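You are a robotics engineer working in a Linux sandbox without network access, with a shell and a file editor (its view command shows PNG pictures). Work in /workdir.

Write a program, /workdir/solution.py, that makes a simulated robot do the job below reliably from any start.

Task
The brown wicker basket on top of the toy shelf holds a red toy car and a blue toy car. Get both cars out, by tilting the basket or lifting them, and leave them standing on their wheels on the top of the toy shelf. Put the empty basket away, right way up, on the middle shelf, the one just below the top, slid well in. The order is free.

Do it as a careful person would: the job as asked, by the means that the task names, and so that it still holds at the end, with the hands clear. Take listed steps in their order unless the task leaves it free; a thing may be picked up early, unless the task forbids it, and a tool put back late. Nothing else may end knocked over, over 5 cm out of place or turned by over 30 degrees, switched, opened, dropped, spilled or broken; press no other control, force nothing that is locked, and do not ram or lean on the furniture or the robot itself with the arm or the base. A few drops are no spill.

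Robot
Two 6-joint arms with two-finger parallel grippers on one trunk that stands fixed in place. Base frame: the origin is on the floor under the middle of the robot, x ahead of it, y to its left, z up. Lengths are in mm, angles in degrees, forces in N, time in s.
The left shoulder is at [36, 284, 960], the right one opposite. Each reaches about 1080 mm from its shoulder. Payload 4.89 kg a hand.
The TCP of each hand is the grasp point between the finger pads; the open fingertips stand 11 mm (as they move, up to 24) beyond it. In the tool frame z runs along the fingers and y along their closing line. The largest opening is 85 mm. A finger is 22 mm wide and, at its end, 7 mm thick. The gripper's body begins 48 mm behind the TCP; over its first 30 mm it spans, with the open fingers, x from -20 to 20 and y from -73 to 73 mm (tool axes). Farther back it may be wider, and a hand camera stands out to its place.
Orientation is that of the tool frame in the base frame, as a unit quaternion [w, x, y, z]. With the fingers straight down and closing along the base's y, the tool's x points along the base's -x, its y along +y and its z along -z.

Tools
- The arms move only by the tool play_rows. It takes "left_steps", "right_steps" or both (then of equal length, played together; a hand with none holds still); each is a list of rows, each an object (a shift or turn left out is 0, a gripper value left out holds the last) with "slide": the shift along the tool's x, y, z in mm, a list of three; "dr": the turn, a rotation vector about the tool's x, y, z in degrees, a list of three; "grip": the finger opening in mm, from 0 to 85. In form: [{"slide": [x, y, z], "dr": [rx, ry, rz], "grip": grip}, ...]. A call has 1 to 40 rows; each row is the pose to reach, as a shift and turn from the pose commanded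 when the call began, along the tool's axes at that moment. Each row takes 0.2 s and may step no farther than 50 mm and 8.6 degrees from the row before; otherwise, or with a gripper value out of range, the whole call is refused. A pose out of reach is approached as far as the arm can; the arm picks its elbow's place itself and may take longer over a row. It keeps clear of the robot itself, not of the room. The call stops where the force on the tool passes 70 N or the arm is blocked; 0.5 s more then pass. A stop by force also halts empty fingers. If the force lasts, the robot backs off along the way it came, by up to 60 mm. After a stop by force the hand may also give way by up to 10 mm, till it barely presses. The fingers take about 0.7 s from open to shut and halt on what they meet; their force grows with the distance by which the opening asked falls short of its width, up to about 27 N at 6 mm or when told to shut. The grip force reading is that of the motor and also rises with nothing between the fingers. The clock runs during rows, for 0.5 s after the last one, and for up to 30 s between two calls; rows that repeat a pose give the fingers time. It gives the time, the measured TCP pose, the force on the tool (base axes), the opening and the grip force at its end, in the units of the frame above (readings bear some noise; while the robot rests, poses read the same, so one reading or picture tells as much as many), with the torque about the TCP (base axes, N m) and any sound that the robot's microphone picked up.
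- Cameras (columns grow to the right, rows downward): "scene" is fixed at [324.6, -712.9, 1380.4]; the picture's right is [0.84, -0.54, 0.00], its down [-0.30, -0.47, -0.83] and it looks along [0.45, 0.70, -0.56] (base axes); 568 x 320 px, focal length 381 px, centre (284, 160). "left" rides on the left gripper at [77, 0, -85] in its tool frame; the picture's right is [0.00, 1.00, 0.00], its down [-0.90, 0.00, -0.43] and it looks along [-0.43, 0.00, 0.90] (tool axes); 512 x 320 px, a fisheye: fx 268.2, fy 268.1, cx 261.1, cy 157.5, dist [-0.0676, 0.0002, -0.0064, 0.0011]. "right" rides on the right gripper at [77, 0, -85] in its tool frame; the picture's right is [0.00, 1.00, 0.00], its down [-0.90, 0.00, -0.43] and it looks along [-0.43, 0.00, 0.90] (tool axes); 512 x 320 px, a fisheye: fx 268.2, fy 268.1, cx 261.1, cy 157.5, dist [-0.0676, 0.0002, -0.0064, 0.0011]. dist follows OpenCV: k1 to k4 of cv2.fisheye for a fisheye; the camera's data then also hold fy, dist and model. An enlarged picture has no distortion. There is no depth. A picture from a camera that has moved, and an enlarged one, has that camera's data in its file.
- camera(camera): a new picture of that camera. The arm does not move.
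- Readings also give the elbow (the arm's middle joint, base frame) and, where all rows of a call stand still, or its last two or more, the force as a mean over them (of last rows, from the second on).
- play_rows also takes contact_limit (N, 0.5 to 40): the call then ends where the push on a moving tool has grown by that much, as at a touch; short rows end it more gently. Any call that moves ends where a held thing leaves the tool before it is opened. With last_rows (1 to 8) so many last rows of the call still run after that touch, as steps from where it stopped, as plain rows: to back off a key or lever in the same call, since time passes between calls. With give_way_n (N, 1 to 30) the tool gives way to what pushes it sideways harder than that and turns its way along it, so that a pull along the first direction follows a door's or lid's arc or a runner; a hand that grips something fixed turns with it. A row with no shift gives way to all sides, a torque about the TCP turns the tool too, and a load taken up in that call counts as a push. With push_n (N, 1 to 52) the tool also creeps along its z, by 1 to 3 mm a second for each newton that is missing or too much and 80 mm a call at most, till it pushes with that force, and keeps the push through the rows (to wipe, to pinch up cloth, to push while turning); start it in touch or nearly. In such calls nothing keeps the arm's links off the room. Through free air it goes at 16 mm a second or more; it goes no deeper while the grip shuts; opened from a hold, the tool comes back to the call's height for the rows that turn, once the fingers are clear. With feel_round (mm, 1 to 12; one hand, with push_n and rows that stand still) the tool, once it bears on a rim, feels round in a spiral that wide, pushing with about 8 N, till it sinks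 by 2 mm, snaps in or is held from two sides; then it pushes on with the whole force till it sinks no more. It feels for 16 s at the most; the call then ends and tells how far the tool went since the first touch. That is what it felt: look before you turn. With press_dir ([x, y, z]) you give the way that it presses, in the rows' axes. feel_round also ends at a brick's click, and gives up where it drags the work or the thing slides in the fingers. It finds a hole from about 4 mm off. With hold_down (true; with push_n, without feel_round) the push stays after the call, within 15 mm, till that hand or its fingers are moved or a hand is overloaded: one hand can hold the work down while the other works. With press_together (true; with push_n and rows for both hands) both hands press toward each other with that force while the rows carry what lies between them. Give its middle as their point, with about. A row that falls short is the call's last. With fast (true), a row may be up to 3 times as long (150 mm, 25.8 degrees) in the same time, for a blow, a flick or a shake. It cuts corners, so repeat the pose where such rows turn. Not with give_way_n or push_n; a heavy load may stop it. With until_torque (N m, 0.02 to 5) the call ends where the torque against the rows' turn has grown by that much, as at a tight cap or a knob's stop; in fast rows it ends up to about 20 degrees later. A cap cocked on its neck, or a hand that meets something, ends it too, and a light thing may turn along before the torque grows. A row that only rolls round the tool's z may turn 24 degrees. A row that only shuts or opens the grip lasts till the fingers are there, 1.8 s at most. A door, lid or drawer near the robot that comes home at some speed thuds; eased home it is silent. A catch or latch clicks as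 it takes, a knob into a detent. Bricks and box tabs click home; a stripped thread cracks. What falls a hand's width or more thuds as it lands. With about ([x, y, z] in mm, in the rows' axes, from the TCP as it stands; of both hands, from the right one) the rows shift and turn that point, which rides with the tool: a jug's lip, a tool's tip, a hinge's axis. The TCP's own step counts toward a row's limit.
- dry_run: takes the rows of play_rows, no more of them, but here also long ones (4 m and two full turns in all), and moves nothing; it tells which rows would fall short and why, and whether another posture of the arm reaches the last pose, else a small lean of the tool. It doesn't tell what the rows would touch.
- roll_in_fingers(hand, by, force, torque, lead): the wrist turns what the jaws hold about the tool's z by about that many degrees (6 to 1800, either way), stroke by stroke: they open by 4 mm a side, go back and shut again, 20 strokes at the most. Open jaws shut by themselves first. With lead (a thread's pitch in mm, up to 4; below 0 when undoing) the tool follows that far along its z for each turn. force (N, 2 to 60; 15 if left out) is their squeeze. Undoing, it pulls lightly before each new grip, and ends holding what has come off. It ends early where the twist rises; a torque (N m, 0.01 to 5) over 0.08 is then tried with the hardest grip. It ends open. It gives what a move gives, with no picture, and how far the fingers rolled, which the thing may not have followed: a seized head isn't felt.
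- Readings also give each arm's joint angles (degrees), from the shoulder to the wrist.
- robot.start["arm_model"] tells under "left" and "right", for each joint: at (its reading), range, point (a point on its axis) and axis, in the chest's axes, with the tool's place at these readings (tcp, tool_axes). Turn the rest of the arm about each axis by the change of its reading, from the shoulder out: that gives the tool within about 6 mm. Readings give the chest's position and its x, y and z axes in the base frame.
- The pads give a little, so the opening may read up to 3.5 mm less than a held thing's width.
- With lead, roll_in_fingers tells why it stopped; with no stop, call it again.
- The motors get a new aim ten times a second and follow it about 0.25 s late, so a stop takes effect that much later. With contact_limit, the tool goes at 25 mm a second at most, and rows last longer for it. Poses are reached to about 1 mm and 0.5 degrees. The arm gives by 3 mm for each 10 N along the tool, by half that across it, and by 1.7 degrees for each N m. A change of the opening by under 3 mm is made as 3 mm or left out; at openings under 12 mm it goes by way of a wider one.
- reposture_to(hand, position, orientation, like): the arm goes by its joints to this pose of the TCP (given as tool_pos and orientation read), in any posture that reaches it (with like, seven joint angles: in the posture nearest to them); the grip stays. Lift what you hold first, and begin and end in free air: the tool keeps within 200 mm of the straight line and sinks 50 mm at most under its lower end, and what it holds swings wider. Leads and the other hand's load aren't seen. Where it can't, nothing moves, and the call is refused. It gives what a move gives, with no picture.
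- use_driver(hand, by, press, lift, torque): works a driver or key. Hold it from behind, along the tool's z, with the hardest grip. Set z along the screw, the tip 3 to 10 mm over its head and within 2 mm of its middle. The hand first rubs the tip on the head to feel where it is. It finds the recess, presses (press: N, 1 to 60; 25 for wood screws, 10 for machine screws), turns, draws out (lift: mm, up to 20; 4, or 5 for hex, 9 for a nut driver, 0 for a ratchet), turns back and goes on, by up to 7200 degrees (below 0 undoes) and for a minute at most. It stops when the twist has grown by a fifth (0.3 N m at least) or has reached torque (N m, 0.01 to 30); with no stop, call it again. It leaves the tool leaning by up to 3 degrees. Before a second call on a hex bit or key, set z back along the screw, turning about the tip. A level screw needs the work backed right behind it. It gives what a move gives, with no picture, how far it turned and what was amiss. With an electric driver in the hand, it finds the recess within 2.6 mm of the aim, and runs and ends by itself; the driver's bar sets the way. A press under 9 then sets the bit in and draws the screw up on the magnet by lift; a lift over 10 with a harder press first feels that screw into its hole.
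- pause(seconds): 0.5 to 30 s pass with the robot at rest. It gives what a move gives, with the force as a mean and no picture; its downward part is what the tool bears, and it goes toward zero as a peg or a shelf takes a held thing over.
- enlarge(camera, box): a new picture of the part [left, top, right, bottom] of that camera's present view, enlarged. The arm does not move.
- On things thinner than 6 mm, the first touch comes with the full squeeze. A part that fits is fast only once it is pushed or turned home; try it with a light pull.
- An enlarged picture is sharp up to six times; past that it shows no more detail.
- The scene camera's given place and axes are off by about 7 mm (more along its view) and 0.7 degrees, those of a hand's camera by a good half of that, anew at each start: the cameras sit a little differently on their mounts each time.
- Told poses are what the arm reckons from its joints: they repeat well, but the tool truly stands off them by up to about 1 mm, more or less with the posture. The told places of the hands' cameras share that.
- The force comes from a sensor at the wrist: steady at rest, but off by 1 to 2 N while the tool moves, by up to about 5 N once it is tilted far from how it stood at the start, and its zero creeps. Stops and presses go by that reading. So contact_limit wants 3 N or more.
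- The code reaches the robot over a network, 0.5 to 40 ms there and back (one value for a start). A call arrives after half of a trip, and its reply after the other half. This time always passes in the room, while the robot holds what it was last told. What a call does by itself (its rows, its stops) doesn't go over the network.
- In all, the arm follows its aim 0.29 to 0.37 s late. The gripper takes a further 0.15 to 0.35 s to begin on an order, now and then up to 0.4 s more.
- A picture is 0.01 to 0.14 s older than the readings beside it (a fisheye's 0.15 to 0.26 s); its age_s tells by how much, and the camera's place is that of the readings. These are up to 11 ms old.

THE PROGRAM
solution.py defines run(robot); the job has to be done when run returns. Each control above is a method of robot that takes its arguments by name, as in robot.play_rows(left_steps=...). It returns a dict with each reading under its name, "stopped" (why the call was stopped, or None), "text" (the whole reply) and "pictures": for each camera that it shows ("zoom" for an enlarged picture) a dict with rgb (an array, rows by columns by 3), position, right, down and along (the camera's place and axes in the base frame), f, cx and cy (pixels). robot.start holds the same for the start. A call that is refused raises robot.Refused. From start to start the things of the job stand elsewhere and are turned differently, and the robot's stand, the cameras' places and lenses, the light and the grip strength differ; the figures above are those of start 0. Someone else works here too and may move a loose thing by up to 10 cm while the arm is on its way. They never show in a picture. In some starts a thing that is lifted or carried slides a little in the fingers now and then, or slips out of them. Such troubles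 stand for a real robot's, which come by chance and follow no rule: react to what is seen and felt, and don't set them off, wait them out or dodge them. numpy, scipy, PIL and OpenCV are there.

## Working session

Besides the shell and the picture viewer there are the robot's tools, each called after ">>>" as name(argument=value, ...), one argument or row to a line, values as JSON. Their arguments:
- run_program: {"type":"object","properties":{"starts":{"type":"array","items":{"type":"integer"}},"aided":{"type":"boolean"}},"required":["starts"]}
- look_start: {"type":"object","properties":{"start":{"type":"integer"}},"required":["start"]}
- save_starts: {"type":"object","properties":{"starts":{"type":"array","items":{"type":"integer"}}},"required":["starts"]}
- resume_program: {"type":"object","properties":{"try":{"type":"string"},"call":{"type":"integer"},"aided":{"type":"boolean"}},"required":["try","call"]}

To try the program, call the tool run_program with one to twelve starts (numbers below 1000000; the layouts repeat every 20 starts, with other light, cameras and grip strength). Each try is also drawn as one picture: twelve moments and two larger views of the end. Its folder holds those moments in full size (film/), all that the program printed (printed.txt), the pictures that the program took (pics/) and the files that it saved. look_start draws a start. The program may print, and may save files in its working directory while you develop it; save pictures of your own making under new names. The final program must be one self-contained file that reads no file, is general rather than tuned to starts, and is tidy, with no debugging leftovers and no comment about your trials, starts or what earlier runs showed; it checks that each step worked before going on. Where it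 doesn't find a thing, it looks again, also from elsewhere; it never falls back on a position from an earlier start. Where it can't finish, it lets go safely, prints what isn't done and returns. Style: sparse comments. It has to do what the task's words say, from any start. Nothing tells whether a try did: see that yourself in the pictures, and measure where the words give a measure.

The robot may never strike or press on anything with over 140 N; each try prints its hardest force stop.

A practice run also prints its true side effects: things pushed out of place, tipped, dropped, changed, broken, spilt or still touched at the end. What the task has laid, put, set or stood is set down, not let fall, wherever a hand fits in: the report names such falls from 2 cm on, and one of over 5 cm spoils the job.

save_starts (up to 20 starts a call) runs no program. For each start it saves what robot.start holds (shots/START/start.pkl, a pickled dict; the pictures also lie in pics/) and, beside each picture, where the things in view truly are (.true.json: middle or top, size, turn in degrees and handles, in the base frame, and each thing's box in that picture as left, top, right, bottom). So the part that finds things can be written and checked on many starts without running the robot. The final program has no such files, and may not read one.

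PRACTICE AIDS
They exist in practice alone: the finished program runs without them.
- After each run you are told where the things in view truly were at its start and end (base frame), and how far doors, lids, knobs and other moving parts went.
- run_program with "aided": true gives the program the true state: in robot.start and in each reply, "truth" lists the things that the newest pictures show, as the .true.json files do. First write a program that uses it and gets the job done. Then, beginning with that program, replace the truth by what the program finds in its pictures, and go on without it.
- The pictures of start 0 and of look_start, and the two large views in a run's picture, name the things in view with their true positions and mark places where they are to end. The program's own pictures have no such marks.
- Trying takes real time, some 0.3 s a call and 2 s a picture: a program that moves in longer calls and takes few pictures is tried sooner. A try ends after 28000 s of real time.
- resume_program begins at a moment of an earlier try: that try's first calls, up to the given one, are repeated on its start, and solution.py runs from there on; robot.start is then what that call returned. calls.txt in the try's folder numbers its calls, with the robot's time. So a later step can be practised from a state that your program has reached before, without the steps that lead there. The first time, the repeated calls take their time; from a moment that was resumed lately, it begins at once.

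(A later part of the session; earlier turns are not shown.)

```bash
cd /workdir && cat src/c_find.py src/e_arm.py src/g_run.py dev/z_dev.py
```

```text
def best_fit(views, poses, name, guesses, spans, level=TOP):
    """The best supported pose near the guesses. Parallel edges make false fits, so it is also tried shifted."""
    def rated(pose):
        return support(views, {**poses, name: pose}, name, level), pose

    def best(candidates, n):
        return [pose for _, pose in sorted(map(rated, candidates), key=lambda r: -r[0])[:n]]

    def refined(candidates):
        return best([fit_scene(views, {**poses, name: pose}, [name], level)[name] for pose in candidates], 1)[0]

    pose = refined(guesses)
    for axis in (1, 0, 1):
        shifts = np.outer(np.arange(-spans[axis], spans[axis] + 1, 4), np.eye(3)[axis])
        pose = refined([pose] + best([np.r_[p[:2], pose[2]] for p in Frame.flat(pose).out(shifts)], 3))
    return rated(pose)[::-1]


def find_shelf(views):
    guesses = search_rectangle(views, [v.light for v in views], 752, (143, 398), (1, 0, 0, 0), np.arange(-75, 76, 2.5), 6)
    return best_fit([v for v in views if v.name in HANDS], {}, 'shelf', guesses, (48, 100))


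def find_basket(views, shelf):
    def allowed(points):
        return (abs(Frame.flat(shelf).into(points)[..., :2] + [55, 0]) < [95, WIDE - BX + 10]).all(-1)

    yaws = shelf[2] + np.arange(-48, 49, 4)
    guesses = search_rectangle(views, [v.cool for v in views], TOP + BZ, (BX, BY), (-1,) * 4, yaws, 6, allowed)
    return best_fit(views, {'shelf': shelf}, 'basket', guesses, (28, 28))


def arm_spheres(hand, origin, axes):
    """Centres and radii of spheres round an arm at these tool poses, and its margin to the joint limits."""
    side = 1 if hand == 'right' else -1
    base, z = np.array([60., -420. * side, 960.]), axes[..., 2]
    wrist3 = origin - 242 * z
    d = wrist3 - base
    span = np.hypot(d[:, 0], d[:, 1])
    pan = np.arctan2(d[:, 1], d[:, 0]) - side * np.arcsin(np.minimum(134 / span, 1))
    ahead = np.stack([np.cos(pan), np.sin(pan), 0 * pan], -1)
    across = np.cross(UP, ahead)
    link = np.cross(z, across)
    bend = np.linalg.norm(link, axis=-1)
    link /= bend[:, None]
    wrist2 = wrist3 - 100 * link
    out, rise = ((wrist2 - base) * ahead).sum(-1), wrist2[:, 2] - base[2]
    stretch = np.hypot(out, rise)
    lift = np.arctan2(out, rise) - np.arccos(np.clip((stretch ** 2 + 425 ** 2 - 392 ** 2) / (850 * stretch), -1, 1))
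    upper = 425 * (np.sin(lift)[:, None] * ahead + np.cos(lift)[:, None] * UP)
    roll = np.degrees(np.arctan2((link * axes[..., 1]).sum(-1), -(link * axes[..., 0]).sum(-1)))
    inward = across * side
    elbow, wrist1 = base + upper + 7 * inward, wrist2 - 127 * inward
    spheres = [(base + 138 * inward + upper * t, 62) for t in (.25, .5, .75, 1)] + [(elbow + 65 * inward, 62), (elbow, 66)]
    spheres += [(elbow + (wrist1 - elbow) * t - 12 * inward, 58) for t in (.15, .3, .45, .6, .75, .88)]
    spheres += [(wrist1 - 25 * inward, 50), (wrist1 + 30 * inward, 48), (wrist2 - 45 * inward, 46),
                (wrist2 - 25 * link, 50), (wrist2 + 40 * link, 46), (wrist3 - 25 * z, 50)]
    spheres += [(wrist3 + t * z, r) for t, r in ((15, 46), (50, 43), (85, 40), (115, 38))]
    margin = np.minimum.reduce([808 - stretch, stretch - 150, span - 170, (168 - abs(roll)) * 4,
                                (108 - np.degrees(lift)) * 4, (bend - .25) * 200])
    return np.stack([c for c, _ in spheres], 1), np.array([r for _, r in spheres]), margin


def surface(boxes):
    points = []
    for lo, hi in boxes:
        steps = [np.linspace(a, b, int((b - a) / (8 if hi[2] > -45 else 16)) + 2) for a, b in zip(lo, hi)]
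        points.append(np.stack(np.meshgrid(*steps), -1).reshape(-1, 3))
    points = np.concatenate(points)
    return points[box_distance(points, boxes) > -.5]


@functools.lru_cache(None)
def hand_points(opening):
    """Points on the gripper and its camera, in the tool frame."""
    body = surface(finger_boxes(opening) + [((-56, -22, -124), (66, 22, -100)), ((-56, -22, -100), (-20, 22, -80))])
    return np.r_[body, Frame((82, 0, -98), turn('y', -25.5)).out(surface([((-18,) * 3, (18,) * 3)]))]


def clearance(hand, poses, opening, obstacles):
    """For each tool pose, the room that is left: to the obstacles (frame, boxes) and to the arm's limits."""
    origin, axes = np.array([p.origin for p in poses]), np.array([p.axes for p in poses])
    centres, radii, room = arm_spheres(hand, origin, axes)
    points = origin[:, None] + hand_points(opening) @ axes.transpose(0, 2, 1)
    for frame, boxes in obstacles:
        room = np.minimum(room, (box_distance(frame.into(centres), boxes) - radii).min(1) - 12)
        near = box_distance(frame.into(origin), boxes) < 200
        if near.any():
            room[near] = np.minimum(room[near], box_distance(frame.into(points[near]), boxes).min(1))
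    return room


def body_spheres(hand, poses):
    origin, axes = np.array([p.origin for p in poses]), np.array([p.axes for p in poses])
    centres, radii, _ = arm_spheres(hand, origin, axes)
    parts = np.array([(82, 0, -98, 26), (-38, 0, -100, 30), (0, 45, -65, 34), (0, -45, -65, 34), (0, 0, -70, 34),
                      (0, 28, -10, 30), (0, -28, -10, 30)], float)
    return np.concatenate([centres, origin[:, None] + parts[:, :3] @ axes.transpose(0, 2, 1)], 1), np.r_[radii, parts[:, 3]]


def gap_between(poses):
    """The room between the two arms, for lists of poses by hand."""
    (a, ra), (b, rb) = (body_spheres(hand, poses[hand]) for hand in HANDS)
    return (np.linalg.norm(a[:, :, None] - b[:, None], axis=-1) - ra[:, None] - rb).min((1, 2)) - 25


def between(a, b, t):
    swing = Rotation.from_matrix(a.axes.T @ b.axes).as_rotvec()
    return Frame(a.origin + t * (b.origin - a.origin), a.axes @ Rotation.from_rotvec(t * swing).as_matrix())


def line(start, goals, step):
    """Poses from the start through the goals, a step apart at most."""
    poses = []
    for a, b in zip([start] + goals, goals):
        n = int(max(np.linalg.norm(b.origin - a.origin) / step, angle_between(a.axes, b.axes) / min(8, step / 4))) + 1
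        poses += [between(a, b, (k + 1) / n) for k in range(n)]
    return poses


def pointing(yaw, pitch):
    """Tool axes with the fingers down, pitched away from the robot, and the camera on the robot's side."""
    return turn('z', yaw) @ turn('y', -pitch) @ DOWN


class Arms:
    def __init__(self, robot):
        self.robot, self.readings = robot, robot.start
        self.aim = {hand: self.pose(hand) for hand in HANDS}
        self.mounts = {name: np.zeros(6) for name in HANDS + ('scene',)}

    def pose(self, hand):
        q = self.readings[hand + '_orientation']
        return Frame(self.readings[hand + '_tool_pos'], Rotation.from_quat([*q[1:], q[0]]).as_matrix())

    def opening(self, hand):
        return self.readings[hand + '_opening']

    def holds(self, hand, least, most):
        return least < self.opening(hand) < most and self.readings[hand + '_gripper_force'] > 12

    def view(self, name, picture=None):
        picture = picture or self.robot.camera(camera=name)['pictures'][name]
        own = (self.pose(name), self.opening(name)) if name in HANDS else ()
        view = View(name, picture, self.mounts, *own)
        for hand in HANDS:
            if hand != name:
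                centres, radii = body_spheres(hand, [self.pose(hand)])
                view.mask_spheres(centres[0], radii)
        return view

    def play(self, paths, grip=None, **options):
        """Move along lists of poses by hand. Returns whether the hands got to the end."""
        for first in range(0, max(map(len, paths.values())), 40):
            steps = {}
            for hand, path in paths.items():
                moves = [self.aim[hand].inverse() @ pose for pose in path[first:first + 40]]
                steps[hand + '_steps'] = [{'slide': m.origin.tolist(), **({} if grip is None else {'grip': grip}),
                                           'dr': Rotation.from_matrix(m.axes).as_rotvec(degrees=True).tolist()} for m in moves]
            self.readings = self.robot.play_rows(**steps, **options)
            arrived = not self.readings['stopped']
            for hand, path in paths.items():
                goal = path[first:first + 40][-1]
                reached = not self.readings['stopped'] and np.linalg.norm(self.pose(hand).origin - goal.origin) < 8
                self.aim[hand] = goal if reached else self.pose(hand)
                arrived &= reached
            if not arrived:
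                return False
        return True

    def go(self, goals, step=40., **options):
        """Move straight to a pose for each hand named."""
        n = max(len(line(self.aim[hand], [goal], step)) for hand, goal in goals.items())
        return self.play({hand: [between(self.aim[hand], goal, (k + 1) / n) for k in range(n)]
                          for hand, goal in goals.items()}, **options)

    def grip(self, hands, opening):
        self.play({hand: [self.aim[hand]] for hand in hands}, opening)


def release(scene):
    """Lower whatever the hands still hold till it touches, let it go and take the hands away."""
    arms = scene.arms
    hands = [hand for hand in HANDS if arms.holds(hand, 2.5, 70)]
    if hands:
        drop = (min(arms.aim[hand].origin[2] for hand in hands) - 30) * UP
        arms.go({hand: arms.aim[hand].moved(-drop) for hand in hands}, 20, contact_limit=4)
        for hand in hands:
            arms.grip([hand], min(arms.opening(hand) + 25, 85))
        arms.go({hand: arms.aim[hand].back(70) for hand in hands}, 20, contact_limit=8)


def attempt(scene, step):
    try:
        step()
        return True
    except (Trouble, scene.arms.robot.Refused) as trouble:
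        print(f'Trouble: {trouble}.')
        release(scene)
        return False


def run(robot):
    scene = Scene(robot)
    cars, put_away = CarMover(scene), False
    if attempt(scene, scene.survey):
        attempt(scene, cars.run)
        if 'basket' in scene.poses and not any(map(scene.in_basket, scene.cars.values())):
            put_away = attempt(scene, BasketMover(scene).run)
            attempt(scene, cars.run)
    undone = [f'the {colour} car is not stood on the top' for colour in COLOURS if not cars.stands(colour)]
    undone += ['the basket is not put away'] * (not put_away)
    if undone:
        print(f'Not done: {", ".join(undone)}.')
    else:
        print('Done: both cars stand on the top, the basket is on the middle shelf.')


# ---- development logging
import pickle, time, traceback, sys
_log = None
def log(*a):
    _log.write(' '.join(map(str, a)) + '\n'); _log.flush()
np.set_printoptions(precision=1, suppress=True, linewidth=220)
_state = {'n': 0, 'scene': None, 'call': 0}
def _loc(p):
    sc = _state['scene']
    return np.round(sc.shelf.into(p) if sc and 'shelf' in sc.poses else np.array(p)).astype(int)
def _brief(T):
    sc = _state['scene']; y = sc.shelf.yaw if sc and 'shelf' in sc.poses else 0
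    return '; '.join(f"{t['name'].split()[-1]} {_loc(t['centre'])} {wrap(t['yaw'] - y - 90 * ('car' in t['name'])):.0f} t{t['tilt']:.0f}" for t in T or [] if 'tilt' in t and any(k in t['name'] for k in ('car', 'basket')))
class _Robot:
    def __init__(s, robot): s.r = robot; s.start = robot.start; s.Refused = robot.Refused
    def camera(s, camera):
        r = s.r.camera(camera=camera); _state['call'] += 1; A = _state['scene'].arms; sc = _state['scene']
        pickle.dump({'cam': camera, 'tag': sys._getframe(2).f_code.co_name, 'pic': r['pictures'][camera], 'truth': r.get('truth'), 'mounts': dict(A.mounts), 'poses': dict(sc.poses), 'level': sc.level, 'clutter': sc.clutter,
                     'readings': {k: v for k, v in A.readings.items() if k not in ('pictures', 'truth', 'text')}}, open(f"v{_state['call']:03d}.pkl", 'wb'))
        log(f"{_state['call']:3d} cam {camera} #", _brief(r.get('truth')))
        return r
    def pause(s, **kw):
        _state['call'] += 1; log(f"{_state['call']:3d} pause"); return s.r.pause(**kw)
    def play_rows(s, **kw):
        inject = False
        if os.path.exists('/workdir/dev/drop.txt') and any(sys._getframe(k).f_code.co_name == 'put' for k in range(2, 5)) and 'contact_limit' not in kw:
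            rng = _state.setdefault('rng', np.random.default_rng(int(s.start['pictures']['left']['rgb'].sum())))
            key = next(k for k in kw if k.endswith('_steps')); rows = kw[key]; z0 = _state['scene'].arms.aim[key[:-6]].origin[2]
            if z0 > 860 and _state['n'] < 2 and rng.random() < .8:
                k = int(rng.integers(0, min(7, len(rows)))); _state['n'] += 1; inject = True
                kw[key] = [dict(r_, grip=50) if i >= k else r_ for i, r_ in enumerate(rows[:k + 4])]
        r = s.r.play_rows(**kw); _state['call'] += 1
        if inject: r = dict(r, stopped='held thing injected')
        who = [f.f_code.co_name for f in (sys._getframe(k) for k in (1, 2, 3, 4))][1:]
        who = next((w for w in who if w not in ('go', 'grip', 'move', 'back_off')), '') + ('/grip' if who[0] == 'grip' else '')
        for h in HANDS:
            if h + '_steps' in kw:
                log(f"{_state['call']:3d} {who} {h[0]} t{r['t']:.0f}", _loc(r[h + '_tool_pos']), 'F', np.round(r[h + '_wrist_force']).astype(int), 'o', r[h + '_opening'], round(r[h + '_gripper_force']), (r['stopped'] or '')[:75])
        return r
def _wrap(owner, name, show):
    f = owner[name] if isinstance(owner, dict) else getattr(owner, name)
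    def g(*a, **k):
        t = time.time(); r = f(*a, **k); log('     ', name, show(r, *a), f'({time.time() - t:.1f}s)'); return r
    owner.__setitem__(name, g) if isinstance(owner, dict) else setattr(owner, name, g)
def _fr(c):
    return None if c is None else f"{_loc(c.origin)} {wrap(c.yaw - _state['scene'].shelf.yaw):.0f} roll {np.degrees(np.arctan2(c.axes[2, 1], c.axes[2, 2])):.0f}"
def _eu(f): return np.round(Rotation.from_matrix(f.axes @ DOWN.T).as_euler('ZXY', degrees=True))
_wrap(globals(), 'find_car', lambda r, v, c, *a: f'{c} {_fr(r)}')
_wrap(globals(), 'best_fit', lambda r, v, p, n, *a: f'{n} {r[0] if n == "shelf" else _fr(Frame.flat(r[0]))} {r[1]:.2f}')
_wrap(CarMover, 'drag', lambda r, s, c: f'{c} {r}')
_wrap(CarMover, 'slide', lambda r, s, c: f'{c} {r}')
_wrap(CarMover, 'plan', lambda r, *a: r and f'{r[0]} {r[1]} cost {r[2].cost:.1f} o {r[2].opening} firm {r[2].firm} {_loc(r[2].tool.origin)} {_eu(_state["scene"].shelf.inverse() @ r[2].tool)}')
_wrap(CarMover, 'put', lambda r, s, c, *a: f'{r} {_fr(s.scene.cars[c])}')
_wrap(BasketMover, 'plan', lambda r, *a: f'{r[0]} ' + str({h: (v[0].origin, _eu(v[0])) for h, v in r[1].items()}).replace('array', ''))
_init = Scene.__init__
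def _new(s, robot): _init(s, robot); _state['scene'] = s
Scene.__init__ = _new
_run = run
def run(robot):
    global _log
    _log = open('log.txt', 'w')
    pickle.dump(dict(robot.start), open('start.pkl', 'wb'))
    try: _run(_Robot(robot))
    except Exception: log(traceback.format_exc()); raise
    if 'truth' in robot.start:
        T = [t for c in ('scene', 'right', 'left') for t in robot.camera(camera=c)['truth']]
        log('END', _brief(list({str(t): t for t in T}.values())))


import os
if os.path.exists('/workdir/dev/resume.txt'):
    def _survey(s):
        d = pickle.load(open('/workdir/runs/' + open('/workdir/dev/resume.txt').read().strip(), 'rb'))
        s.poses, s.level = d['poses'], d['level']; s.arms.mounts.update(d['mounts']); s.clutter = d.get('clutter', [])
    Scene.survey = _survey

_inj = open('/workdir/dev/inject.txt').read() if os.path.exists('/workdir/dev/inject.txt') else ''
if 'basket_off' in _inj:
    _plan = BasketMover.plan
    def _plan2(s):
        if not _state.get('off'):
            _state['off'] = 1; rng = np.random.default_rng(int(s.arms.robot.start['pictures']['left']['rgb'].sum()))
            a = rng.uniform(0, 360); d = rng.uniform(15, 100) * turn('z', a)[:2, 0]
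            loc = s.scene.shelf.into(np.r_[s.scene.poses['basket'][:2] + d, 0]); loc = np.clip(loc, [-110, -230, 0], [15, -60, 0])
            new = s.scene.shelf.out(loc)[:2]; log('      INJECT basket off by', (new - s.scene.poses['basket'][:2]) @ s.scene.shelf.axes[:2, :2])
            s.scene.poses['basket'] = np.r_[new, s.scene.poses['basket'][2]]
        return _plan(s)
    BasketMover.plan = _plan2
if 'one_hand' in _inj:
    _move = BasketMover.move
    def _move2(s, holds, goals, *a, **k):
        _state['moves'] = _state.get('moves', 0) + 1; rng = np.random.default_rng(int(s.arms.robot.start['pictures']['left']['rgb'].sum()))
        if _state['moves'] == rng.integers(2, 6):
            h = HANDS[rng.integers(2)]; log('      INJECT open', h); s.arms.grip([h], 30)
        return _move(s, holds, goals, *a, **k)
    BasketMover.move = _move2
```

```bash
cd /workdir && sed -n 1,400p src/f_job.py
```

```text
class Scene:
    """What is known of the shelf and the things on it, and the free moves that it takes to know it."""

    def __init__(self, robot):
        self.arms = Arms(robot)
        self.poses, self.level, self.cars, self.clutter = {}, TOP, {}, []

    @property
    def shelf(self):
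        return Frame.flat(self.poses['shelf'])

    @property
    def basket(self):
        return Frame.flat(self.poses['basket'], self.level) if 'basket' in self.poses else None

    def obstacles(self, *without):
        floor = 'floor' not in without
        things = {'shelf': (self.shelf, SHELF[1 - floor:] + WALLS + self.clutter), 'stand': (Frame.flat((0, 0, 0)), STAND),
                  'basket': (self.basket, BASKET[:4 + floor]), **{colour: (car, CAR) for colour, car in self.cars.items()}}
        return [thing for name, thing in things.items() if name not in without and thing[0] is not None]

    def travel(self, hand, goal, opening=85):
        """Go through free air: straight, over the top or in front of the shelf."""
        def detour(pose, x, z):
            drawn = self.shelf.axes[:, 0] * min(x - self.shelf.into(pose.origin)[0], 0)
            return [pose.moved(drawn) if pose.origin[2] < TOP else pose.raised(z), pose.raised(z).moved(drawn)]

        start, other, routes = self.arms.aim[hand], other_hand(hand), []
        for x, z in ((999, 0), (999, 900), (999, 980), (-230, 0), (-300, 0), (-230, 900), (-300, 900), (-230, 980)):
            bends = [p for p in detour(start, x, z) + detour(goal, x, z)[::-1]
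                        if min(np.linalg.norm(p.origin - end.origin) for end in (start, goal)) > 1]
            path = line(start, bends + [goal], 36)
            room = np.minimum(clearance(hand, [start] + path, opening, self.obstacles()),
                              gap_between({hand: [start] + path, other: [self.arms.aim[other]]}))
            routes.append((room.min() - min(room[0], room[-1], 18), room.min() - min(room[0], room[-1], 0), path))
            if routes[-1][0] > -1:
                break
        _, margin, path = max(routes, key=lambda route: route[0])
        if margin < -3:
            raise Trouble(f'no free way for the {hand} hand')
        if self.arms.play({hand: path}, opening):
            return
        if np.linalg.norm(self.arms.aim[hand].origin - goal.origin) > 30:
            raise Trouble(f'the {hand} hand was stopped on its way')

    def park(self, hand):
        goal = Frame((340, 330 if hand == 'left' else -330, 1080), DOWN)
        if np.linalg.norm(self.arms.aim[hand].origin - goal.origin) > 20:
            self.travel(hand, goal)

    def viewpoint(self, hand, x, y, distance=340):
        """A tool pose from which the hand's camera looks down at this place of the shelf's top, or None."""
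        for tilt in (14, 21, 28, 35, 42):
            axes = pointing(self.shelf.yaw, tilt - 23)
            eye = self.shelf.out([x, y, TOP + 50] + distance * turn('y', -tilt) @ UP)
            pose = Frame(eye - axes @ LENS, axes)
            if clearance(hand, [pose], 85, self.obstacles())[0] > 8:
                return pose
        return None

    def look_down(self, x, y, hands=('right', 'left')):
        for hand in hands:
            pose = self.viewpoint(hand, x, y)
            if pose is not None:
                other = other_hand(hand)
                if gap_between({hand: [pose], other: [self.arms.aim[other]]})[0] < 40:
                    self.park(other)
                self.travel(hand, pose)
                return self.arms.view(hand)
        raise Trouble('no place to look at the shelf from')

    def survey(self):
        pictures = self.arms.readings['pictures']
        views = [self.arms.view(name, pictures[name]) for name in HANDS + ('scene',)]
        for x, pitch in ((430, 0), (380, 20), (0, 0)):
            align_on_fingers(views)
            self.poses['shelf'], share = find_shelf(views)
            if share > .45:
                break
            if not x:
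                raise Trouble('the shelf was not found')
            self.arms.go({hand: Frame((x, y, 1150), pointing(0, pitch)) for hand, y in zip(HANDS, (170, -250))})
            views = [self.arms.view(name) for name in HANDS + ('scene',)]
        close = [self.look_down(0, 210, ['left']), self.look_down(-20, -165, ['right'])]
        views = views[:2] + close
        align_on_fingers(views)
        self.poses['shelf'], share = best_fit(views, {}, 'shelf', [self.poses['shelf']], (48, 100))
        if share < .4:
            raise Trouble('the shelf was not found')
        self.poses = fit_scene(views, self.poses, ['shelf'], calibrate=True)
        self.poses['basket'], share = find_basket(close, self.poses['shelf'])
        if share > .5:
            self.poses = fit_scene(views, self.poses, ['shelf', 'basket'], reaches=(4, 3, 3), calibrate=True)
        self.see_clutter(close[0])
        self.park('left')

    def see_clutter(self, view):
        self.clutter = find_clutter(view, self.shelf) or self.clutter

    def see_car(self, view, colour):
        car = find_car(view, colour, self.shelf, self.basket if self.level == TOP else None)
        if car is not None:
            self.cars[colour] = car
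        return car

    def has_moved(self, view, colour):
        car = find_car(view, colour, self.shelf, self.basket)
        return car is not None and changed(car, self.cars[colour], 35, 180)

    def locate_basket(self):
        x, y, _ = self.shelf.into(self.basket.origin)
        for place in ((x, y), (x - 40, y + 80), (-40, -200), (-40, 100)):
            view = self.look_down(*place)
            pose, share = find_basket([view], self.poses['shelf'])
            if share > .5:
                self.poses['basket'] = pose
                if np.linalg.norm(self.shelf.into(self.basket.origin)[:2] - place) > 60:
                    view = self.look_down(*self.shelf.into(self.basket.origin)[:2])
                    self.poses['basket'], _ = best_fit([view], self.poses, 'basket', [pose], (28, 28))
                return view
        raise Trouble('the basket was not found on the top of the shelf')

    def locate_car(self, colour, view=None):
        """Find a car and see the whole of it from nearly above. One that is not found is forgotten."""
        likely = [self.cars.get(colour), self.basket if self.level == TOP else None]
        places = [self.shelf.into(thing.origin)[:2] for thing in likely if thing]
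        places += [(-20, 200), (-20, -200), (60, 0), (-90, 0), (60, 300), (60, -300)]
        followed = 0
        while view or places:
            view = view or self.look_down(*places.pop(0))
            self.see_clutter(view)
            car = self.see_car(view, colour)
            if car is not None:
                shown = view.sample(view.valid, view.project(car.out(CAR_PARTS[:1])), cv2.INTER_NEAREST).mean()
                aside = abs(self.shelf.axes[:, 1] @ (car.origin - view.camera().origin))
                if shown > .9 and aside < 160 or followed > 1:
                    return
                followed += 1
                places.insert(0, self.shelf.into(car.origin)[:2])
            view = None
        self.cars.pop(colour, None)

    def in_basket(self, car):
        return self.level == TOP and (abs(self.basket.into(car.origin)[:2]) < [BX, BY]).all()


def changed(a, b, distance, angle):
    return np.linalg.norm(a.origin - b.origin) > distance or angle_between(a.axes, b.axes) > angle


class CarMover:
    def __init__(self, scene):
        self.scene, self.arms, self.stood, self.missed = scene, scene.arms, set(), []

    def stands(self, colour):
        car = self.scene.cars.get(colour)
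        return (colour in self.stood and car is not None and car.axes[2, 2] > .9 and not self.scene.in_basket(car)
                and (abs(self.scene.shelf.into(car.out(CAR_PARTS))[..., :2]) < [DEEP + 5, WIDE + 5]).all())

    def floor(self, car):
        return TOP + WICKER * self.scene.in_basket(car)

    def covered(self, car, tool):
        """The share of the car that the basket hides from the camera of a hand at this pose."""
        basket = self.scene.basket
        return hidden(basket.into(tool.out(LENS)), basket.into(car.out(CAR_PARTS[0])), BASKET[:4]).mean()

    def grasps(self, colour, hand, firm):
        """Cost and grasp for the best of the grasps for which this hand has room."""
        car, obstacles, rated = self.scene.cars[colour], self.scene.obstacles('floor', colour), []
        for grasp in sorted((g for g in car_grasps(car, self.floor(car)) if g.firm >= firm), key=lambda g: g.cost):
            if len(rated) > 7 and grasp.cost - 12 > rated[7][0]:
                break
            tool = grasp.tool
            poses = [tool, tool.back(25), tool.back(50), tool.back(50).raised(890), tool.moved(45 * UP), tool.raised(890)]
            if clearance(hand, poses[::3], grasp.opening, []).min() > 2:
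                room = clearance(hand, poses, grasp.opening, obstacles).min()
                if room > 2:
                    cost = grasp.cost + .03 * angle_between(tool.axes, pointing(self.scene.shelf.yaw, 0))
                    cost += 10 * self.covered(car, tool) + 8 * sum(not changed(tool, old, 12, 20) for old in self.missed)
                    rated = sorted(rated + [(cost - 1.5 * min(room, 8), grasp)], key=lambda r: r[0])
        return rated[:8]

    def spots(self, colour):
        """Cost and frame of the places for the car on the shelf's top, the best first.

        A car is best stood along the shelf, where it cannot roll off. A tipped one is set so that it
        falls toward its wheels.
        """
        scene, car = self.scene, self.scene.cars[colour]
        roll = np.degrees(np.arctan2(car.axes[2, 1], car.axes[2, 2]))
        if abs(roll) < 150:
            rolls = [0 if abs(roll) < 45 else 42 * np.sign(roll)]
        else:
            rolls = [180] if scene.in_basket(car) else [137, -137]
        places = scene.shelf.out([(x, y, TOP + 20) for x in range(-60, 61, 15) for y in range(-315, 316, 15)])
        yaws = np.r_[car.yaw, scene.shelf.yaw + np.arange(0, 360, 45)]
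        outline = [(x, y, 0) for x in (-45, 0, 45) for y in (-25, 0, 25)]
        points = places[:, None, None] + np.array([outline @ turn('z', yaw).T for yaw in yaws])
        space = distance_to(points, scene.obstacles('floor', colour)).min(-1)
        cost = .1 * abs(wrap(yaws - car.yaw)) + .03 * np.linalg.norm(places - car.origin, axis=1)[:, None]
        cost += .3 * abs(scene.shelf.into(places)[:, :1] - 15) + .5 * abs(wrap(yaws - scene.shelf.yaw - 90, 180))
        cost -= np.minimum(space, 35)
        if scene.level == TOP:
            away = box_distance(scene.basket.into(points), [((-BX - 300, -BY, 0), (BX, BY, BZ))]).min(-1)
            last = any(self.stands(other) for other in COLOURS if other != colour)
            cost += .4 * abs(away - (55 if last else 180))
            space = np.minimum(space, away - 23)
        order = sorted(np.argwhere(space > 22), key=lambda at: cost[tuple(at)])[:900]
        return [(cost[i, j], resting((*places[i, :2], yaws[j]), r, TOP)) for i, j in order for r in rolls]

    def carry_path(self, colour, hand, grasp, track):
        """The way along a track to just over its end, with the car as low as it can pass, or None."""
        load, obstacles = grasp.held.into(CAR_PARTS.reshape(-1, 3)), self.scene.obstacles('floor', colour)
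        levels = [[pose.moved(UP * (TOP + height - pose.out(load)[:, 2].min())) for pose in track] for height in (32, 75, BZ + 30)]
        if clearance(hand, levels[0], 0, []).min() < 2:
            return None
        rooms = []
        for poses in levels:
            passes = distance_to(np.array([pose.out(load) for pose in poses]), obstacles).min(1)
            rooms.append(np.minimum(passes - 20, clearance(hand, poses, grasp.width, obstacles) - 6))
        free = np.array(rooms) > 0
        need = np.where(free.any(0), free.argmax(0), 2)
        need = np.maximum(need[:-1], need[1:])
        need = np.minimum(np.maximum.accumulate(need), np.maximum.accumulate(need[::-1])[::-1])
        if min(min(rooms[level][k:k + 2]) for k, level in enumerate(need)) < -4:
            return None
        stops = [pose for k, level in enumerate(need) for pose in levels[level][k:k + 2]] + [levels[0][-1]]
        return line(track[0], [b for a, b in zip([track[0]] + stops, stops) if changed(a, b, .1, .1)], 32)

    def tracks(self, start, end):
        """Ways to carry a car: turned first, and then kept back from the shelf's front edge if that can be done."""
        shelf, turned = self.scene.shelf, Frame(start.origin, end.axes)
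        half = between(turned, end, .5)
        bow = min(15 - shelf.into(half.origin)[0], .3 * np.linalg.norm(end.origin - start.origin) - 30)
        for shift in (bow, bow / 2, 0) if bow > 10 else (0,):
            yield [start] + line(start, [turned, half.moved(shift * shelf.axes[:, 0]), end], 30)

    def choose_spot(self, colour, hand, grasp, start, limit=np.inf):
        """Cost, frame and way for the best place that the hand can bring the car to, or None."""
        spots = [spot for spot in self.spots(colour) if spot[0] < limit]
        if not spots:
            return None
        obstacles, opening, blocked = self.scene.obstacles('floor', colour), grasp.width + 16, []
        tools = [spot @ grasp.held for _, spot in spots]
        reach = np.minimum(clearance(hand, tools, 85, []), clearance(hand, [t.raised(880) for t in tools], 85, []))
        for k in np.flatnonzero(reach > 8)[:300]:
            tool, (cost, spot) = tools[k], spots[k]
            if sum(angle_between(tool.axes, axes) < 5 for axes in blocked) > 1:
                continue
            poses = [tool, tool.back(50), tool.moved(50 * UP), tool.raised(880)]
            above_floor = tool.out(hand_points(opening))[:, 2].min() > TOP
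            if above_floor and clearance(hand, poses, opening, obstacles).min() > 8:
                for track in self.tracks(start, tool):
                    path = self.carry_path(colour, hand, grasp, track)
                    if path is not None:
                        return cost, spot, path
                blocked.append(tool.axes)
        return None

    def options(self, colours, firm):
        options = [(cost + 4 * (hand == 'left'), colour, hand, grasp)
                   for colour in colours for hand in HANDS for cost, grasp in self.grasps(colour, hand, firm)]
        return sorted(options, key=lambda option: option[0])

    def plan(self, colours):
        """The best (colour, hand, grasp), with the place to set the car down reckoned in, or None."""
        best, least = None, np.inf
        for cost, colour, hand, grasp in self.options(colours, True):
            choice = self.choose_spot(colour, hand, grasp, grasp.tool, (least - cost) / .3)
            if choice is not None:
                best, least = (colour, hand, grasp), cost + .3 * choice[0] - 1
        return best

    def shifts(self, colour):
        """Short level moves that bring a car into the open, the best first."""
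        scene, car, rated = self.scene, self.scene.cars[colour], []
        obstacles, body = scene.obstacles('floor', colour), car.out(CAR_PARTS.reshape(-1, 3))
        middle = scene.basket.origin if scene.in_basket(car) else scene.shelf.origin
        for angle, length in itertools.product(range(0, 360, 20), (30, 55, 80)):
            shift = length * turn('z', angle)[:, 0]
            space = [distance_to(body + t * shift, obstacles).min() for t in (0, .25, .5, .75, 1)]
            on_top = (abs(scene.shelf.into(car.origin + shift)[:2]) < [DEEP - 55, WIDE]).all()
            if min(space[1:]) > min(space[0], 8) - 1 and (on_top or scene.in_basket(car)):
                rated.append((.4 * np.linalg.norm(car.origin + shift - middle) - min(space[-1], 60), shift))
        return [shift for _, shift in sorted(rated, key=lambda r: r[0])]

    def slide(self, colour):
        """Slide a car that no hand can lift into the open, pinched wherever the fingers reach it."""
        arms, obstacles = self.arms, self.scene.obstacles('floor', colour)
        for shift, (_, _, hand, grasp) in itertools.product(self.shifts(colour)[:12], self.options([colour], False)):
            end = grasp.tool.moved(shift)
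            poses = [grasp.tool.moved(shift / 2), end, end.back(50), end.back(50).raised(890)]
            if clearance(hand, poses, grasp.width + 16, obstacles).min() > 2:
                if self.take(colour, hand, grasp):
                    path = [arms.aim[hand].moved(step) for step in (2 * UP, shift + 2 * UP, shift)]
                    arms.play({hand: line(arms.aim[hand], path, 10)}, contact_limit=8)
                    self.let_go(hand, grasp.width + 16, 50)
                return True
        return False

    def drag(self, colour):
        """Draw a car into the open with the shut fingers pressed lightly on it."""
        scene, arms, car = self.scene, self.arms, self.scene.cars[colour]
        obstacles = scene.obstacles('floor', colour)
        top = np.r_[car.out([-9, 0, 0])[:2], car.out(CAR_PARTS)[..., 2].max() - 4]
        for shift, pitch, hand, yaw in itertools.product(self.shifts(colour), (0, 15, 30), HANDS[::-1], (0, -45, 45, -90, 90, 180)):
            touch = Frame(top, pointing(scene.shelf.yaw, pitch) @ turn('z', yaw)).back(finger_tip(0))
            poses = [touch.moved(t * shift + z * UP) for t in (0, .5, 1) for z in (0, 40, 110)]
            if clearance(hand, poses, 0, obstacles).min() > 4:
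                scene.park(other_hand(hand))
                scene.travel(hand, poses[2], 0)
                arms.go({hand: poses[1]}, 25)
                if not arms.go({hand: touch.moved(-14 * UP)}, 10, contact_limit=3):
                    arms.go({hand: arms.aim[hand].moved(shift)}, 8, push_n=5)
                arms.go({hand: arms.aim[hand].raised(900)}, 25)
                return True
        return False

    def take(self, colour, hand, grasp):
        """Go down in steps, looking after each, and shut the fingers only if the car is where it was."""
        scene, arms, car = self.scene, self.arms, self.scene.cars[colour]
        hold, planned = car.inverse() @ grasp.tool, car
        doubts = sum(not changed(grasp.tool, old, 25, 180) for old in self.missed)
        scene.park(other_hand(hand))
        scene.travel(hand, grasp.tool.back(50).raised(890), grasp.opening)
        for distance, slack in ((50, 9), (22, 7), (0, 5)):
            if not arms.go({hand: (car @ hold).back(distance)}, 20, contact_limit=4):
                break
            seen = scene.see_car(arms.view(hand), colour)
            poor_view = doubts > 1 or self.covered(car, arms.aim[hand]) > .4
            if seen is None:
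                if not poor_view:
                    break
            elif poor_view or seen.axes[2] @ car.axes[2] < .99:
                if changed(seen, car, 12 + 3 * doubts, 30):
                    break
            elif changed(seen, car, slack, 12) or changed(seen, planned, 10, 12):
                break
            else:
                car = seen
            scene.cars[colour] = car
        else:
            arms.grip([hand], grasp.width - 8)
            if arms.holds(hand, grasp.width - 7, grasp.width + 14):
                return True
        self.missed.append(grasp.tool)
        self.let_go(hand, grasp.opening, max(50 - distance, 0))
        return False

    def let_go(self, hand, opening, distance):
        self.arms.grip([hand], opening)
        near = self.arms.aim[hand].back(distance)
        self.arms.play({hand: line(self.arms.aim[hand], [near, near.raised(890)], 25)})

    def put(self, colour, hand, grasp):
        """Returns whether the car was still in the fingers when it touched down, right way up."""
        scene, arms = self.scene, self.arms
        choice = self.choose_spot(colour, hand, grasp, arms.aim[hand])
        if choice is None:
            self.missed.append(grasp.tool)
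            return False
        _, spot, path = choice
        lifted = int(np.argmax([round(pose.origin[2]) for pose in path])) + 1
        arrived = all(arms.play({hand: part}) and arms.holds(hand, 20, 60) for part in (path[:lifted], path[lifted:]) if part)
        if arms.holds(hand, 20, 60):
            drop = arms.aim[hand].origin[2] - (spot @ grasp.held).origin[2] + 8
            arms.go({hand: arms.aim[hand].moved(-drop * UP)}, 10, contact_limit=4)
        scene.cars[colour] = spot
        return arrived and arms.holds(hand, 20, 60) and spot.axes[2, 2] > .9

    def run(self):
        scene = self.scene
        for attempt in range(18):
            view = scene.locate_basket() if scene.level == TOP else None
            for colour in COLOURS:
                if not self.stands(colour) or view is None or scene.has_moved(view, colour):
                    scene.locate_car(colour, view)
            left = [colour for colour in scene.cars if not self.stands(colour)]
            if not left:
                return
            plan = self.plan(left)
            if plan is None:
                left = left[::-1] if attempt % 2 else left
                if not any(free(colour) for free in (self.slide, self.drag) for colour in left):
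                    raise Trouble(f'no hand can get at the {left[0]} car')
            elif self.take(*plan):
                colour, hand, grasp = plan
                self.stood.discard(colour)
                if self.put(colour, hand, grasp):
                    self.stood.add(colour)
                self.let_go(hand, grasp.width + 16, 50)
                scene.see_car(self.arms.view(hand), colour)
        raise Trouble('the cars could not be taken and set down')


class BasketMover:
    """Carries the basket by its front and left walls to the edge of the middle shelf, then pushes it in."""
```

```bash
cd /workdir && sed -n 401,600p src/f_job.py; cat dev/t25.py dev/t22.py dev/sv.py dev/ev.py dev/t33.py
```

```text
    SET_DOWN, LET_GO = -145, -95

    def __init__(self, scene):
        self.scene, self.arms = scene, scene.arms

    @staticmethod
    def holds(side):
        """Cost, tool frame in the basket's frame and length of the approach, for the ways to pinch a wall."""
        for lean, along, way in itertools.product((0, 15, 30, 45), (-60, -30, 0), (1, -1)):
            c, s = np.cos(np.radians(lean)), np.sin(np.radians(lean))
            z = BZ - min(48 * c - 20 * s - 6, 34)
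            if side == 'left' and way > 0:
                yield .15 * lean - .08 * along, Frame((along, BY - 3, z), turn('y', -lean) @ DOWN), 72 / c
            elif side == 'front':
                axes = turn('z', 90 * way) @ turn('y', -lean) @ DOWN
                yield .3 * lean - .05 * along, Frame((3 - BX, along * way, z), axes), 72 / c

    def at(self, x, y, z):
        return self.scene.shelf @ Frame.flat((x, y, 0), z)

    def way(self, y):
        """The basket's poses from where it stands to over the edge of the middle shelf."""
        lifted = self.scene.basket.moved(30 * UP)
        out = lifted.moved(self.scene.shelf.axes[:, 0] * (-200 - self.scene.shelf.into(lifted.origin)[0]))
        return [lifted, out, self.at(-292, y, TOP + 30), self.at(-292, y, 600), self.at(-200, y, MIDDLE + 55),
                self.at(self.SET_DOWN, y, MIDDLE + 45)]

    def options(self, hand, side, y):
        basket, obstacles, rated = self.scene.basket, self.scene.obstacles('basket'), []
        way = line(basket, self.way(y) + [self.at(self.SET_DOWN, y, MIDDLE)], 60)
        last = self.at(self.LET_GO if side == 'front' else self.SET_DOWN, y, MIDDLE)
        for cost, hold, approach in self.holds(side):
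            poses = [(basket @ hold).back(approach)] + [pose @ hold for pose in [basket] + way]
            ends = [last @ hold, (last @ hold).back(approach)]
            if clearance(hand, poses + ends, 40, []).min() > 3:
                fits = box_distance(np.concatenate([hold.back(d).out(hand_points(40)) for d in range(0, 80, 12)]), BASKET).min()
                room = clearance(hand, poses + ends, 40, obstacles).min()
                if fits > 3 and room > 0:
                    rated.append((cost, room, hold, approach, poses))
        return rated

    def plan(self):
        """Where along the shelf the basket goes, and for each hand its hold and the length of its approach."""
        plans = []
        for y in (-110, -30, -170, 60):
            for a, b in itertools.product(self.options('left', 'left', y), self.options('right', 'front', y)):
                room = min(a[1], b[1], gap_between({'left': a[4], 'right': b[4]}).min())
                if room > 0:
                    plans.append((a[0] + b[0] - min(room, 25), y, {'left': a[2:4], 'right': b[2:4]}))
            if plans and y != -110:
                break
        for y, hand in itertools.product((-60, 60, -170), ('right', 'left')):
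            if not plans:
                plans = [(cost - min(room, 25), y, {hand: (hold, approach)})
                         for cost, room, hold, approach, _ in self.options(hand, 'front', y) if abs(hold.origin[1]) < 1]
        if not plans:
            raise Trouble('no way to carry the basket')
        return min(plans, key=lambda plan: plan[0])[1:]

    def holding(self, hands):
        return [hand for hand in hands if self.arms.holds(hand, 2.5, 12)]

    def take(self, holds):
        """Go down in steps, looking after each, and shut the fingers only if the basket is where it was."""
        scene, arms, planned = self.scene, self.arms, self.scene.basket
        for hand in set(HANDS) - set(holds):
            scene.park(hand)
        for hand in sorted(holds, reverse=True):
            scene.travel(hand, (planned @ holds[hand][0]).back(holds[hand][1]), 40)
        for part in (1, .5, 0):
            free = part == 1 or arms.go({hand: (scene.basket @ hold).back(approach * part)
                                         for hand, (hold, approach) in holds.items()}, 20, contact_limit=5)
            if not free:
                break
            if part:
                views = [arms.view(hand) for hand in holds]
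                scene.poses['basket'], share = best_fit(views, scene.poses, 'basket', [scene.poses['basket']], (12, 12))
                if share < .3 or changed(scene.basket, planned, 12, 4):
                    break
        else:
            arms.grip(holds, 0)
            if len(self.holding(holds)) == len(holds):
                return True
        self.let_go(holds, 1 - part)
        return False

    def let_go(self, holds, part=1):
        self.arms.grip(holds, 40)
        self.arms.go({hand: self.arms.aim[hand].back(approach * part) for hand, (_, approach) in holds.items()}, 20)

    def now(self, holds):
        hand = max(holds)
        return self.arms.aim[hand] @ holds[hand][0].inverse()

    def move(self, holds, goals, step=20, **options):
        path = line(self.now(holds), goals, step)
        return self.arms.play({hand: [pose @ hold for pose in path] for hand, (hold, _) in holds.items()}, **options)

    def carry(self, y, holds):
        """Returns whether the basket has left the top."""
        scene, way = self.scene, self.way(y)
        if not self.move(holds, way[:1], 10) or len(self.holding(holds)) < len(holds):
            self.move(holds, [scene.basket], 10, contact_limit=5)
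            self.let_go(holds)
            return False
        for goal in way[1:]:
            for _ in range(3):
                if not self.holding(holds) or self.move(holds, [goal]):
                    break
        if not self.holding(holds):
            raise Trouble('the basket slipped out of the fingers')
        self.move(holds, [self.at(self.SET_DOWN, y, MIDDLE - 2)], 10, contact_limit=4)
        front = {max(holds): holds[max(holds)]}
        scene.level, scene.poses['basket'] = MIDDLE, np.r_[self.now(holds).origin[:2], scene.shelf.yaw]
        if len(holds) > 1:
            self.let_go({'left': holds['left']})
        self.move(front, [self.now(front).moved(scene.shelf.axes[:, 0] * (self.LET_GO - self.SET_DOWN))], 10)
        scene.poses['basket'][:2] = self.now(front).origin[:2]
        self.let_go(front)
        return True

    def push_poses(self, hand):
        """Tool poses to look at the basket on the middle shelf from, to begin the push and to end it."""
        scene, rated = self.scene, []
        x, y, _ = scene.shelf.into(scene.basket.origin)
        for pitch, back in itertools.product((35, 45, 55), (-280, -250, -220)):
            axes = pointing(0, pitch)
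            tip = (hand_points(85) @ axes[0]).max()
            poses = [scene.shelf @ Frame(p, axes) for p in ((back, y, MIDDLE + 170), (min(x - BX - tip - 25, -160), y, MIDDLE + 55),
                                                            (DEEP - 2 * BX - tip + 2, y, MIDDLE + 55))]
            rated.append((min(clearance(hand, line(poses[0], poses, 40), 85, scene.obstacles('basket')).min(), 20) - .2 * pitch - .05 * back, poses))
        return max(rated, key=lambda r: r[0])

    def push(self):
        scene, arms = self.scene, self.arms
        hand = max(HANDS, key=lambda hand: self.push_poses(hand)[0] + 15 * (hand == 'right'))
        scene.park(other_hand(hand))
        for attempt in range(4):
            scene.travel(hand, self.push_poses(hand)[1][0])
            views = [arms.view(hand)]
            pose, share = best_fit(views, scene.poses, 'basket', [scene.poses['basket']], (130, 110), MIDDLE)
            if share > .35:
                scene.poses['basket'] = pose
                outline = scene.shelf.into(scene.basket.out(corners((-BX, -BY, 0), (BX, BY, BZ))))
                if attempt and outline[:, 0].min() > 12 - DEEP:
                    return
            elif attempt > 1:
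                break
            _, start, end = self.push_poses(hand)[1]
            scene.travel(hand, start)
            arms.go({hand: end}, 20, contact_limit=8)
            shift = scene.shelf.axes[:, 0] * (DEEP - BX + 2 - scene.shelf.into(scene.basket.origin)[0])
            scene.poses['basket'][:2] += (shift + scene.shelf.axes[:, 0] * (scene.shelf.axes[:, 0] @ (arms.aim[hand].origin - end.origin)))[:2]
            arms.go({hand: start}, 25)
        raise Trouble('the basket is not seen well in on the middle shelf')

    def run(self):
        for _ in range(6):
            self.scene.locate_basket()
            y, holds = self.plan()
            if self.take(holds) and self.carry(y, holds):
                return self.push()
        raise Trouble('no firm hold on the basket')
exec(open('dev/lib.py').read())
import sys
src=open('src/d_cars.py').read().replace("    sure = (sure * area","    global DBG; DBG=(sure.copy(),part)\n    sure = (sure * area").replace("    return resting(pose, roll, level) if score > .14","    global SC; SC=(score,resting(pose,roll,level),[(round(f[0],2),round(f[1][2]),f[2]) for f in fits])\n    return resting(pose, roll, level) if score > .14")
exec(src)
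ims=[]
for a in sys.argv[1:]:
    r,n,c=a.split(':'); f=f'runs/{r}/v{int(n):03d}.pkl'; d=pickle.load(open(f,'rb'))
    v,_=load_view(f,d['mounts']); B=Frame.flat(d['poses']['basket'],TOP) if d['level']==TOP else None; S=Frame.flat(d['poses']['shelf'])
    DBG=None; g=find_car(v,{'r':'red','b':'blue'}[c],S,B)
    if DBG is None: print(a,'no blob'); continue
    s,part=DBG; print(a,SC[2])
    tiles=[(255*(v.data['rgb'][part]/255.)**.7).astype(np.uint8)]+[np.repeat(((s[...,k]+1)*127).astype(np.uint8)[...,None],3,2) for k in range(3)]
    k=190/max(s.shape[:2]); px=(v.project(SC[1].out(CAR_PARTS))-[part[1].start,part[0].start]+.5)*k-.5
    row=[]
    for t in tiles:
        t=cv2.resize(t,None,fx=k,fy=k); T=np.zeros((192,192,3),np.uint8); T[:t.shape[0],:t.shape[1]]=t
        for q in px: cv2.polylines(T,[cv2.convexHull(np.round(q*16).astype(np.int32))],True,(0,255,0),1,cv2.LINE_AA,4)
        row.append(T)
    ims.append(np.hstack(row))
save(ims,2)
# car accuracy on saved views
exec(open('dev/lib.py').read())
import sys, multiprocessing
if len(sys.argv)>2: exec(sys.argv[2])
def job(f):
    d=pickle.load(open(f,'rb')); out=[]
    if 'basket' not in d['poses'] or not d['truth'] or d['tag'] in('put','push'): return out
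    v,_=load_view(f,d['mounts']); B=Frame.flat(d['poses']['basket'],TOP) if d['level']==TOP else None; S=Frame.flat(d['poses']['shelf'])
    T=[t for t in d['truth'] if t['name'].endswith('car') and t['centre'][2]>700]
    F={c:find_car(v,c,S,B) for c in COLOURS}
    for t in T:
        p=np.array(t['centre'])
        if abs(S.axes[:,1]@(p-v.camera().origin))>160 or (d['tag']=='take' and np.linalg.norm(p-v.tool.origin)>100): continue
        c=min(COLOURS,key=lambda c:1e9 if F[c] is None else np.linalg.norm(F[c].origin-p)); g=F[c]
        if g is None or np.linalg.norm(g.origin-p)>60: out.append((f,d['tag'],99,99,t['tilt'],-1)); continue
        out.append((f,d['tag'],np.linalg.norm((g.origin-p)[:2]),abs(wrap(g.yaw-t['yaw']+90,180 if t['tilt']>45 else 360)),t['tilt'],np.degrees(np.arccos(g.axes[2,2]))))
    return out
with multiprocessing.Pool() as P: R=sum(P.map(job,sorted(sum((glob.glob(g+'/v*.pkl') for g in sys.argv[1].split()),[]))),[])
for tag in sorted({r[1] for r in R}):
    E=np.array([r[2:4] for r in R if r[1]==tag and r[2]<99]); print(tag,len(E),'pos',np.percentile(E[:,0],[50,90,99,100]),'yaw',np.percentile(E[:,1],[50,90,99,100]))
bad=[r for r in R if r[2]>7 or r[3]>8 or abs(r[4]-r[5])>20]; print(len(bad),'bad')
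last=None
for r in bad:
    k=(r[0].split('/')[1],r[2]==99)
    if k!=last or r[2]<99: print(r[0][5:-4],r[1],*np.round(r[2:]))
    last=k
# show views: sv.py cols run/vNNN ...
exec(open('dev/lib.py').read())
import sys
ims=[]
for a in sys.argv[2:]:
    r,n=a.split(':'); d=pickle.load(open(f'runs/{r}/v{int(n):03d}.pkl','rb'))
    im=(255*(d['pic']['rgb']/255.)**.7).astype(np.uint8).copy(); cv2.putText(im,a,(4,14),0,.45,(255,255,0)); ims.append(im)
save(ims,int(sys.argv[1]))
# events of one run
import sys,re
L=open(f'runs/{sys.argv[1]}/log.txt').read().split('\n'); a,b=(int(x) for x in (sys.argv[2:4] or (0,9999))); n=0; truth=''; last=''; seen=[]; prev=''
for l in L:
    w=l.split()
    if not w: continue
    if w[0].isdigit(): n=int(w[0])
    if ' cam ' in l: truth=re.sub(' +',' ',re.sub(r'(; )?basket[^;]*','',l.split('#')[1])).replace('car ','').replace('[ ','['); continue
    if not a<=n<=b: continue
    if w[0] in('plan','slide','drag','put','INJECT'):
        t=truth if truth!=last else ''; last=truth
        extra=re.sub(' +',' ',prev.split(' F ')[-1])[:42] if w[0]=='put' else ''
        print(n,re.sub(r' +',' ',re.sub(r'\([\d.]+s\)|firm True|cost ','',l)),extra,'#'+t if t else '')
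    prev=l
# colour statistics by class
exec(open('dev/lib.py').read())
def true_cars(d,v):
    out=[]
    for t in d['truth']:
        if not t['name'].endswith('car') or t['centre'][2]<700: continue
        rolls=[t['tilt'],-t['tilt']] if 45<t['tilt']<170 else [t['tilt']]
        C=[Frame(t['centre'],turn('z',t['yaw']-90+k)@turn('x',r)) for r in rolls for k in ((0,180) if t['tilt']>45 else (0,))]
        b=v.colour[...,1]-v.colour[...,2]; a=v.colour[...,0]-v.colour[...,1]; odd=abs(a-.6*b)+np.maximum(.3-b,0)
        D=[draw_car(v,v.camera(),c,np.zeros(2),v.colour.shape) for c in C]
        k=np.argmax([(np.minimum(odd,.4)-.2)[(m[...,0]>0)&(v.valid>0)].sum()-(v.light-np.median(v.light))[(m[...,2]>0)&(v.valid>0)].sum()*.3 for m in D]); out.append((C[k],D[k],t))
    return out
def job(f):
    d=pickle.load(open(f,'rb'))
    if 'basket' not in d['poses'] or not d['truth'] or d['tag'] in('put','push'): return None
    v,_=load_view(f,d['mounts']); S=Frame.flat(d['poses']['shelf']); B=Frame.flat(d['poses']['basket'],d['level'])
    ab=np.dstack([v.colour[...,0]-v.colour[...,1],v.colour[...,1]-v.colour[...,2],v.light]); P=v.on_level(v.pixels,TOP+25); ok=v.valid>0
    allowed=((abs(S.into(P)[...,:2])<[DEEP+30,WIDE+20]).all(-1))&ok
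    bright=ok&(v.light>np.percentile(v.light[ok],90)); w=np.median(ab[bright],0)
    grey=np.percentile((ab[...,0]+ab[...,1])[ok],15)
    R={'f':f,'w':w,'grey':grey}; rest=allowed.copy()
    for c,m,t in true_cars(d,v):
        rest&=cv2.dilate(m.max(-1),np.ones((25,25),np.uint8))==0
        p=(cv2.erode(m[...,0],np.ones((7,7),np.uint8))>0)&ok
        p&=~hidden(B.into(v.camera().origin),B.into(P.reshape(-1,3)),BASKET[:4]).reshape(p.shape)
        if p.sum()>60 and np.linalg.norm(c.origin-v.camera().origin)<480:
            x=ab[p]; col='red' if np.median(x[:,0]-.6*x[:,1])>.2 else 'blue'; R[col]=x[::max(len(x)//150,1)]; R[col+'_in']=bool((abs(B.into(c.origin)[:2])<[BX,BY]).all()); R[col+'_t']=t['tilt']
            p=(cv2.erode(m[...,2],np.ones((5,5),np.uint8))>0)&ok
            if p.sum()>10: R['wheel']=ab[p][::max(p.sum()//60,1)]
    for t in d['truth']:
        if 'block' in t['name']:
            p=(np.linalg.norm(P-t['centre'],axis=-1)<55)&rest; rest&=~p; R['block']=ab[p][::3]
    R['rest']=ab[rest][::40]
    return R
F=sorted(glob.glob('runs/019_*/v*.pkl')+glob.glob('runs/02[23]_*/v*.pkl'))[::2]
with multiprocessing.Pool() as P: R=[r for r in P.map(job,F) if r]
pickle.dump(R,open('dev/col.pkl','wb')); print(len(R))
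```

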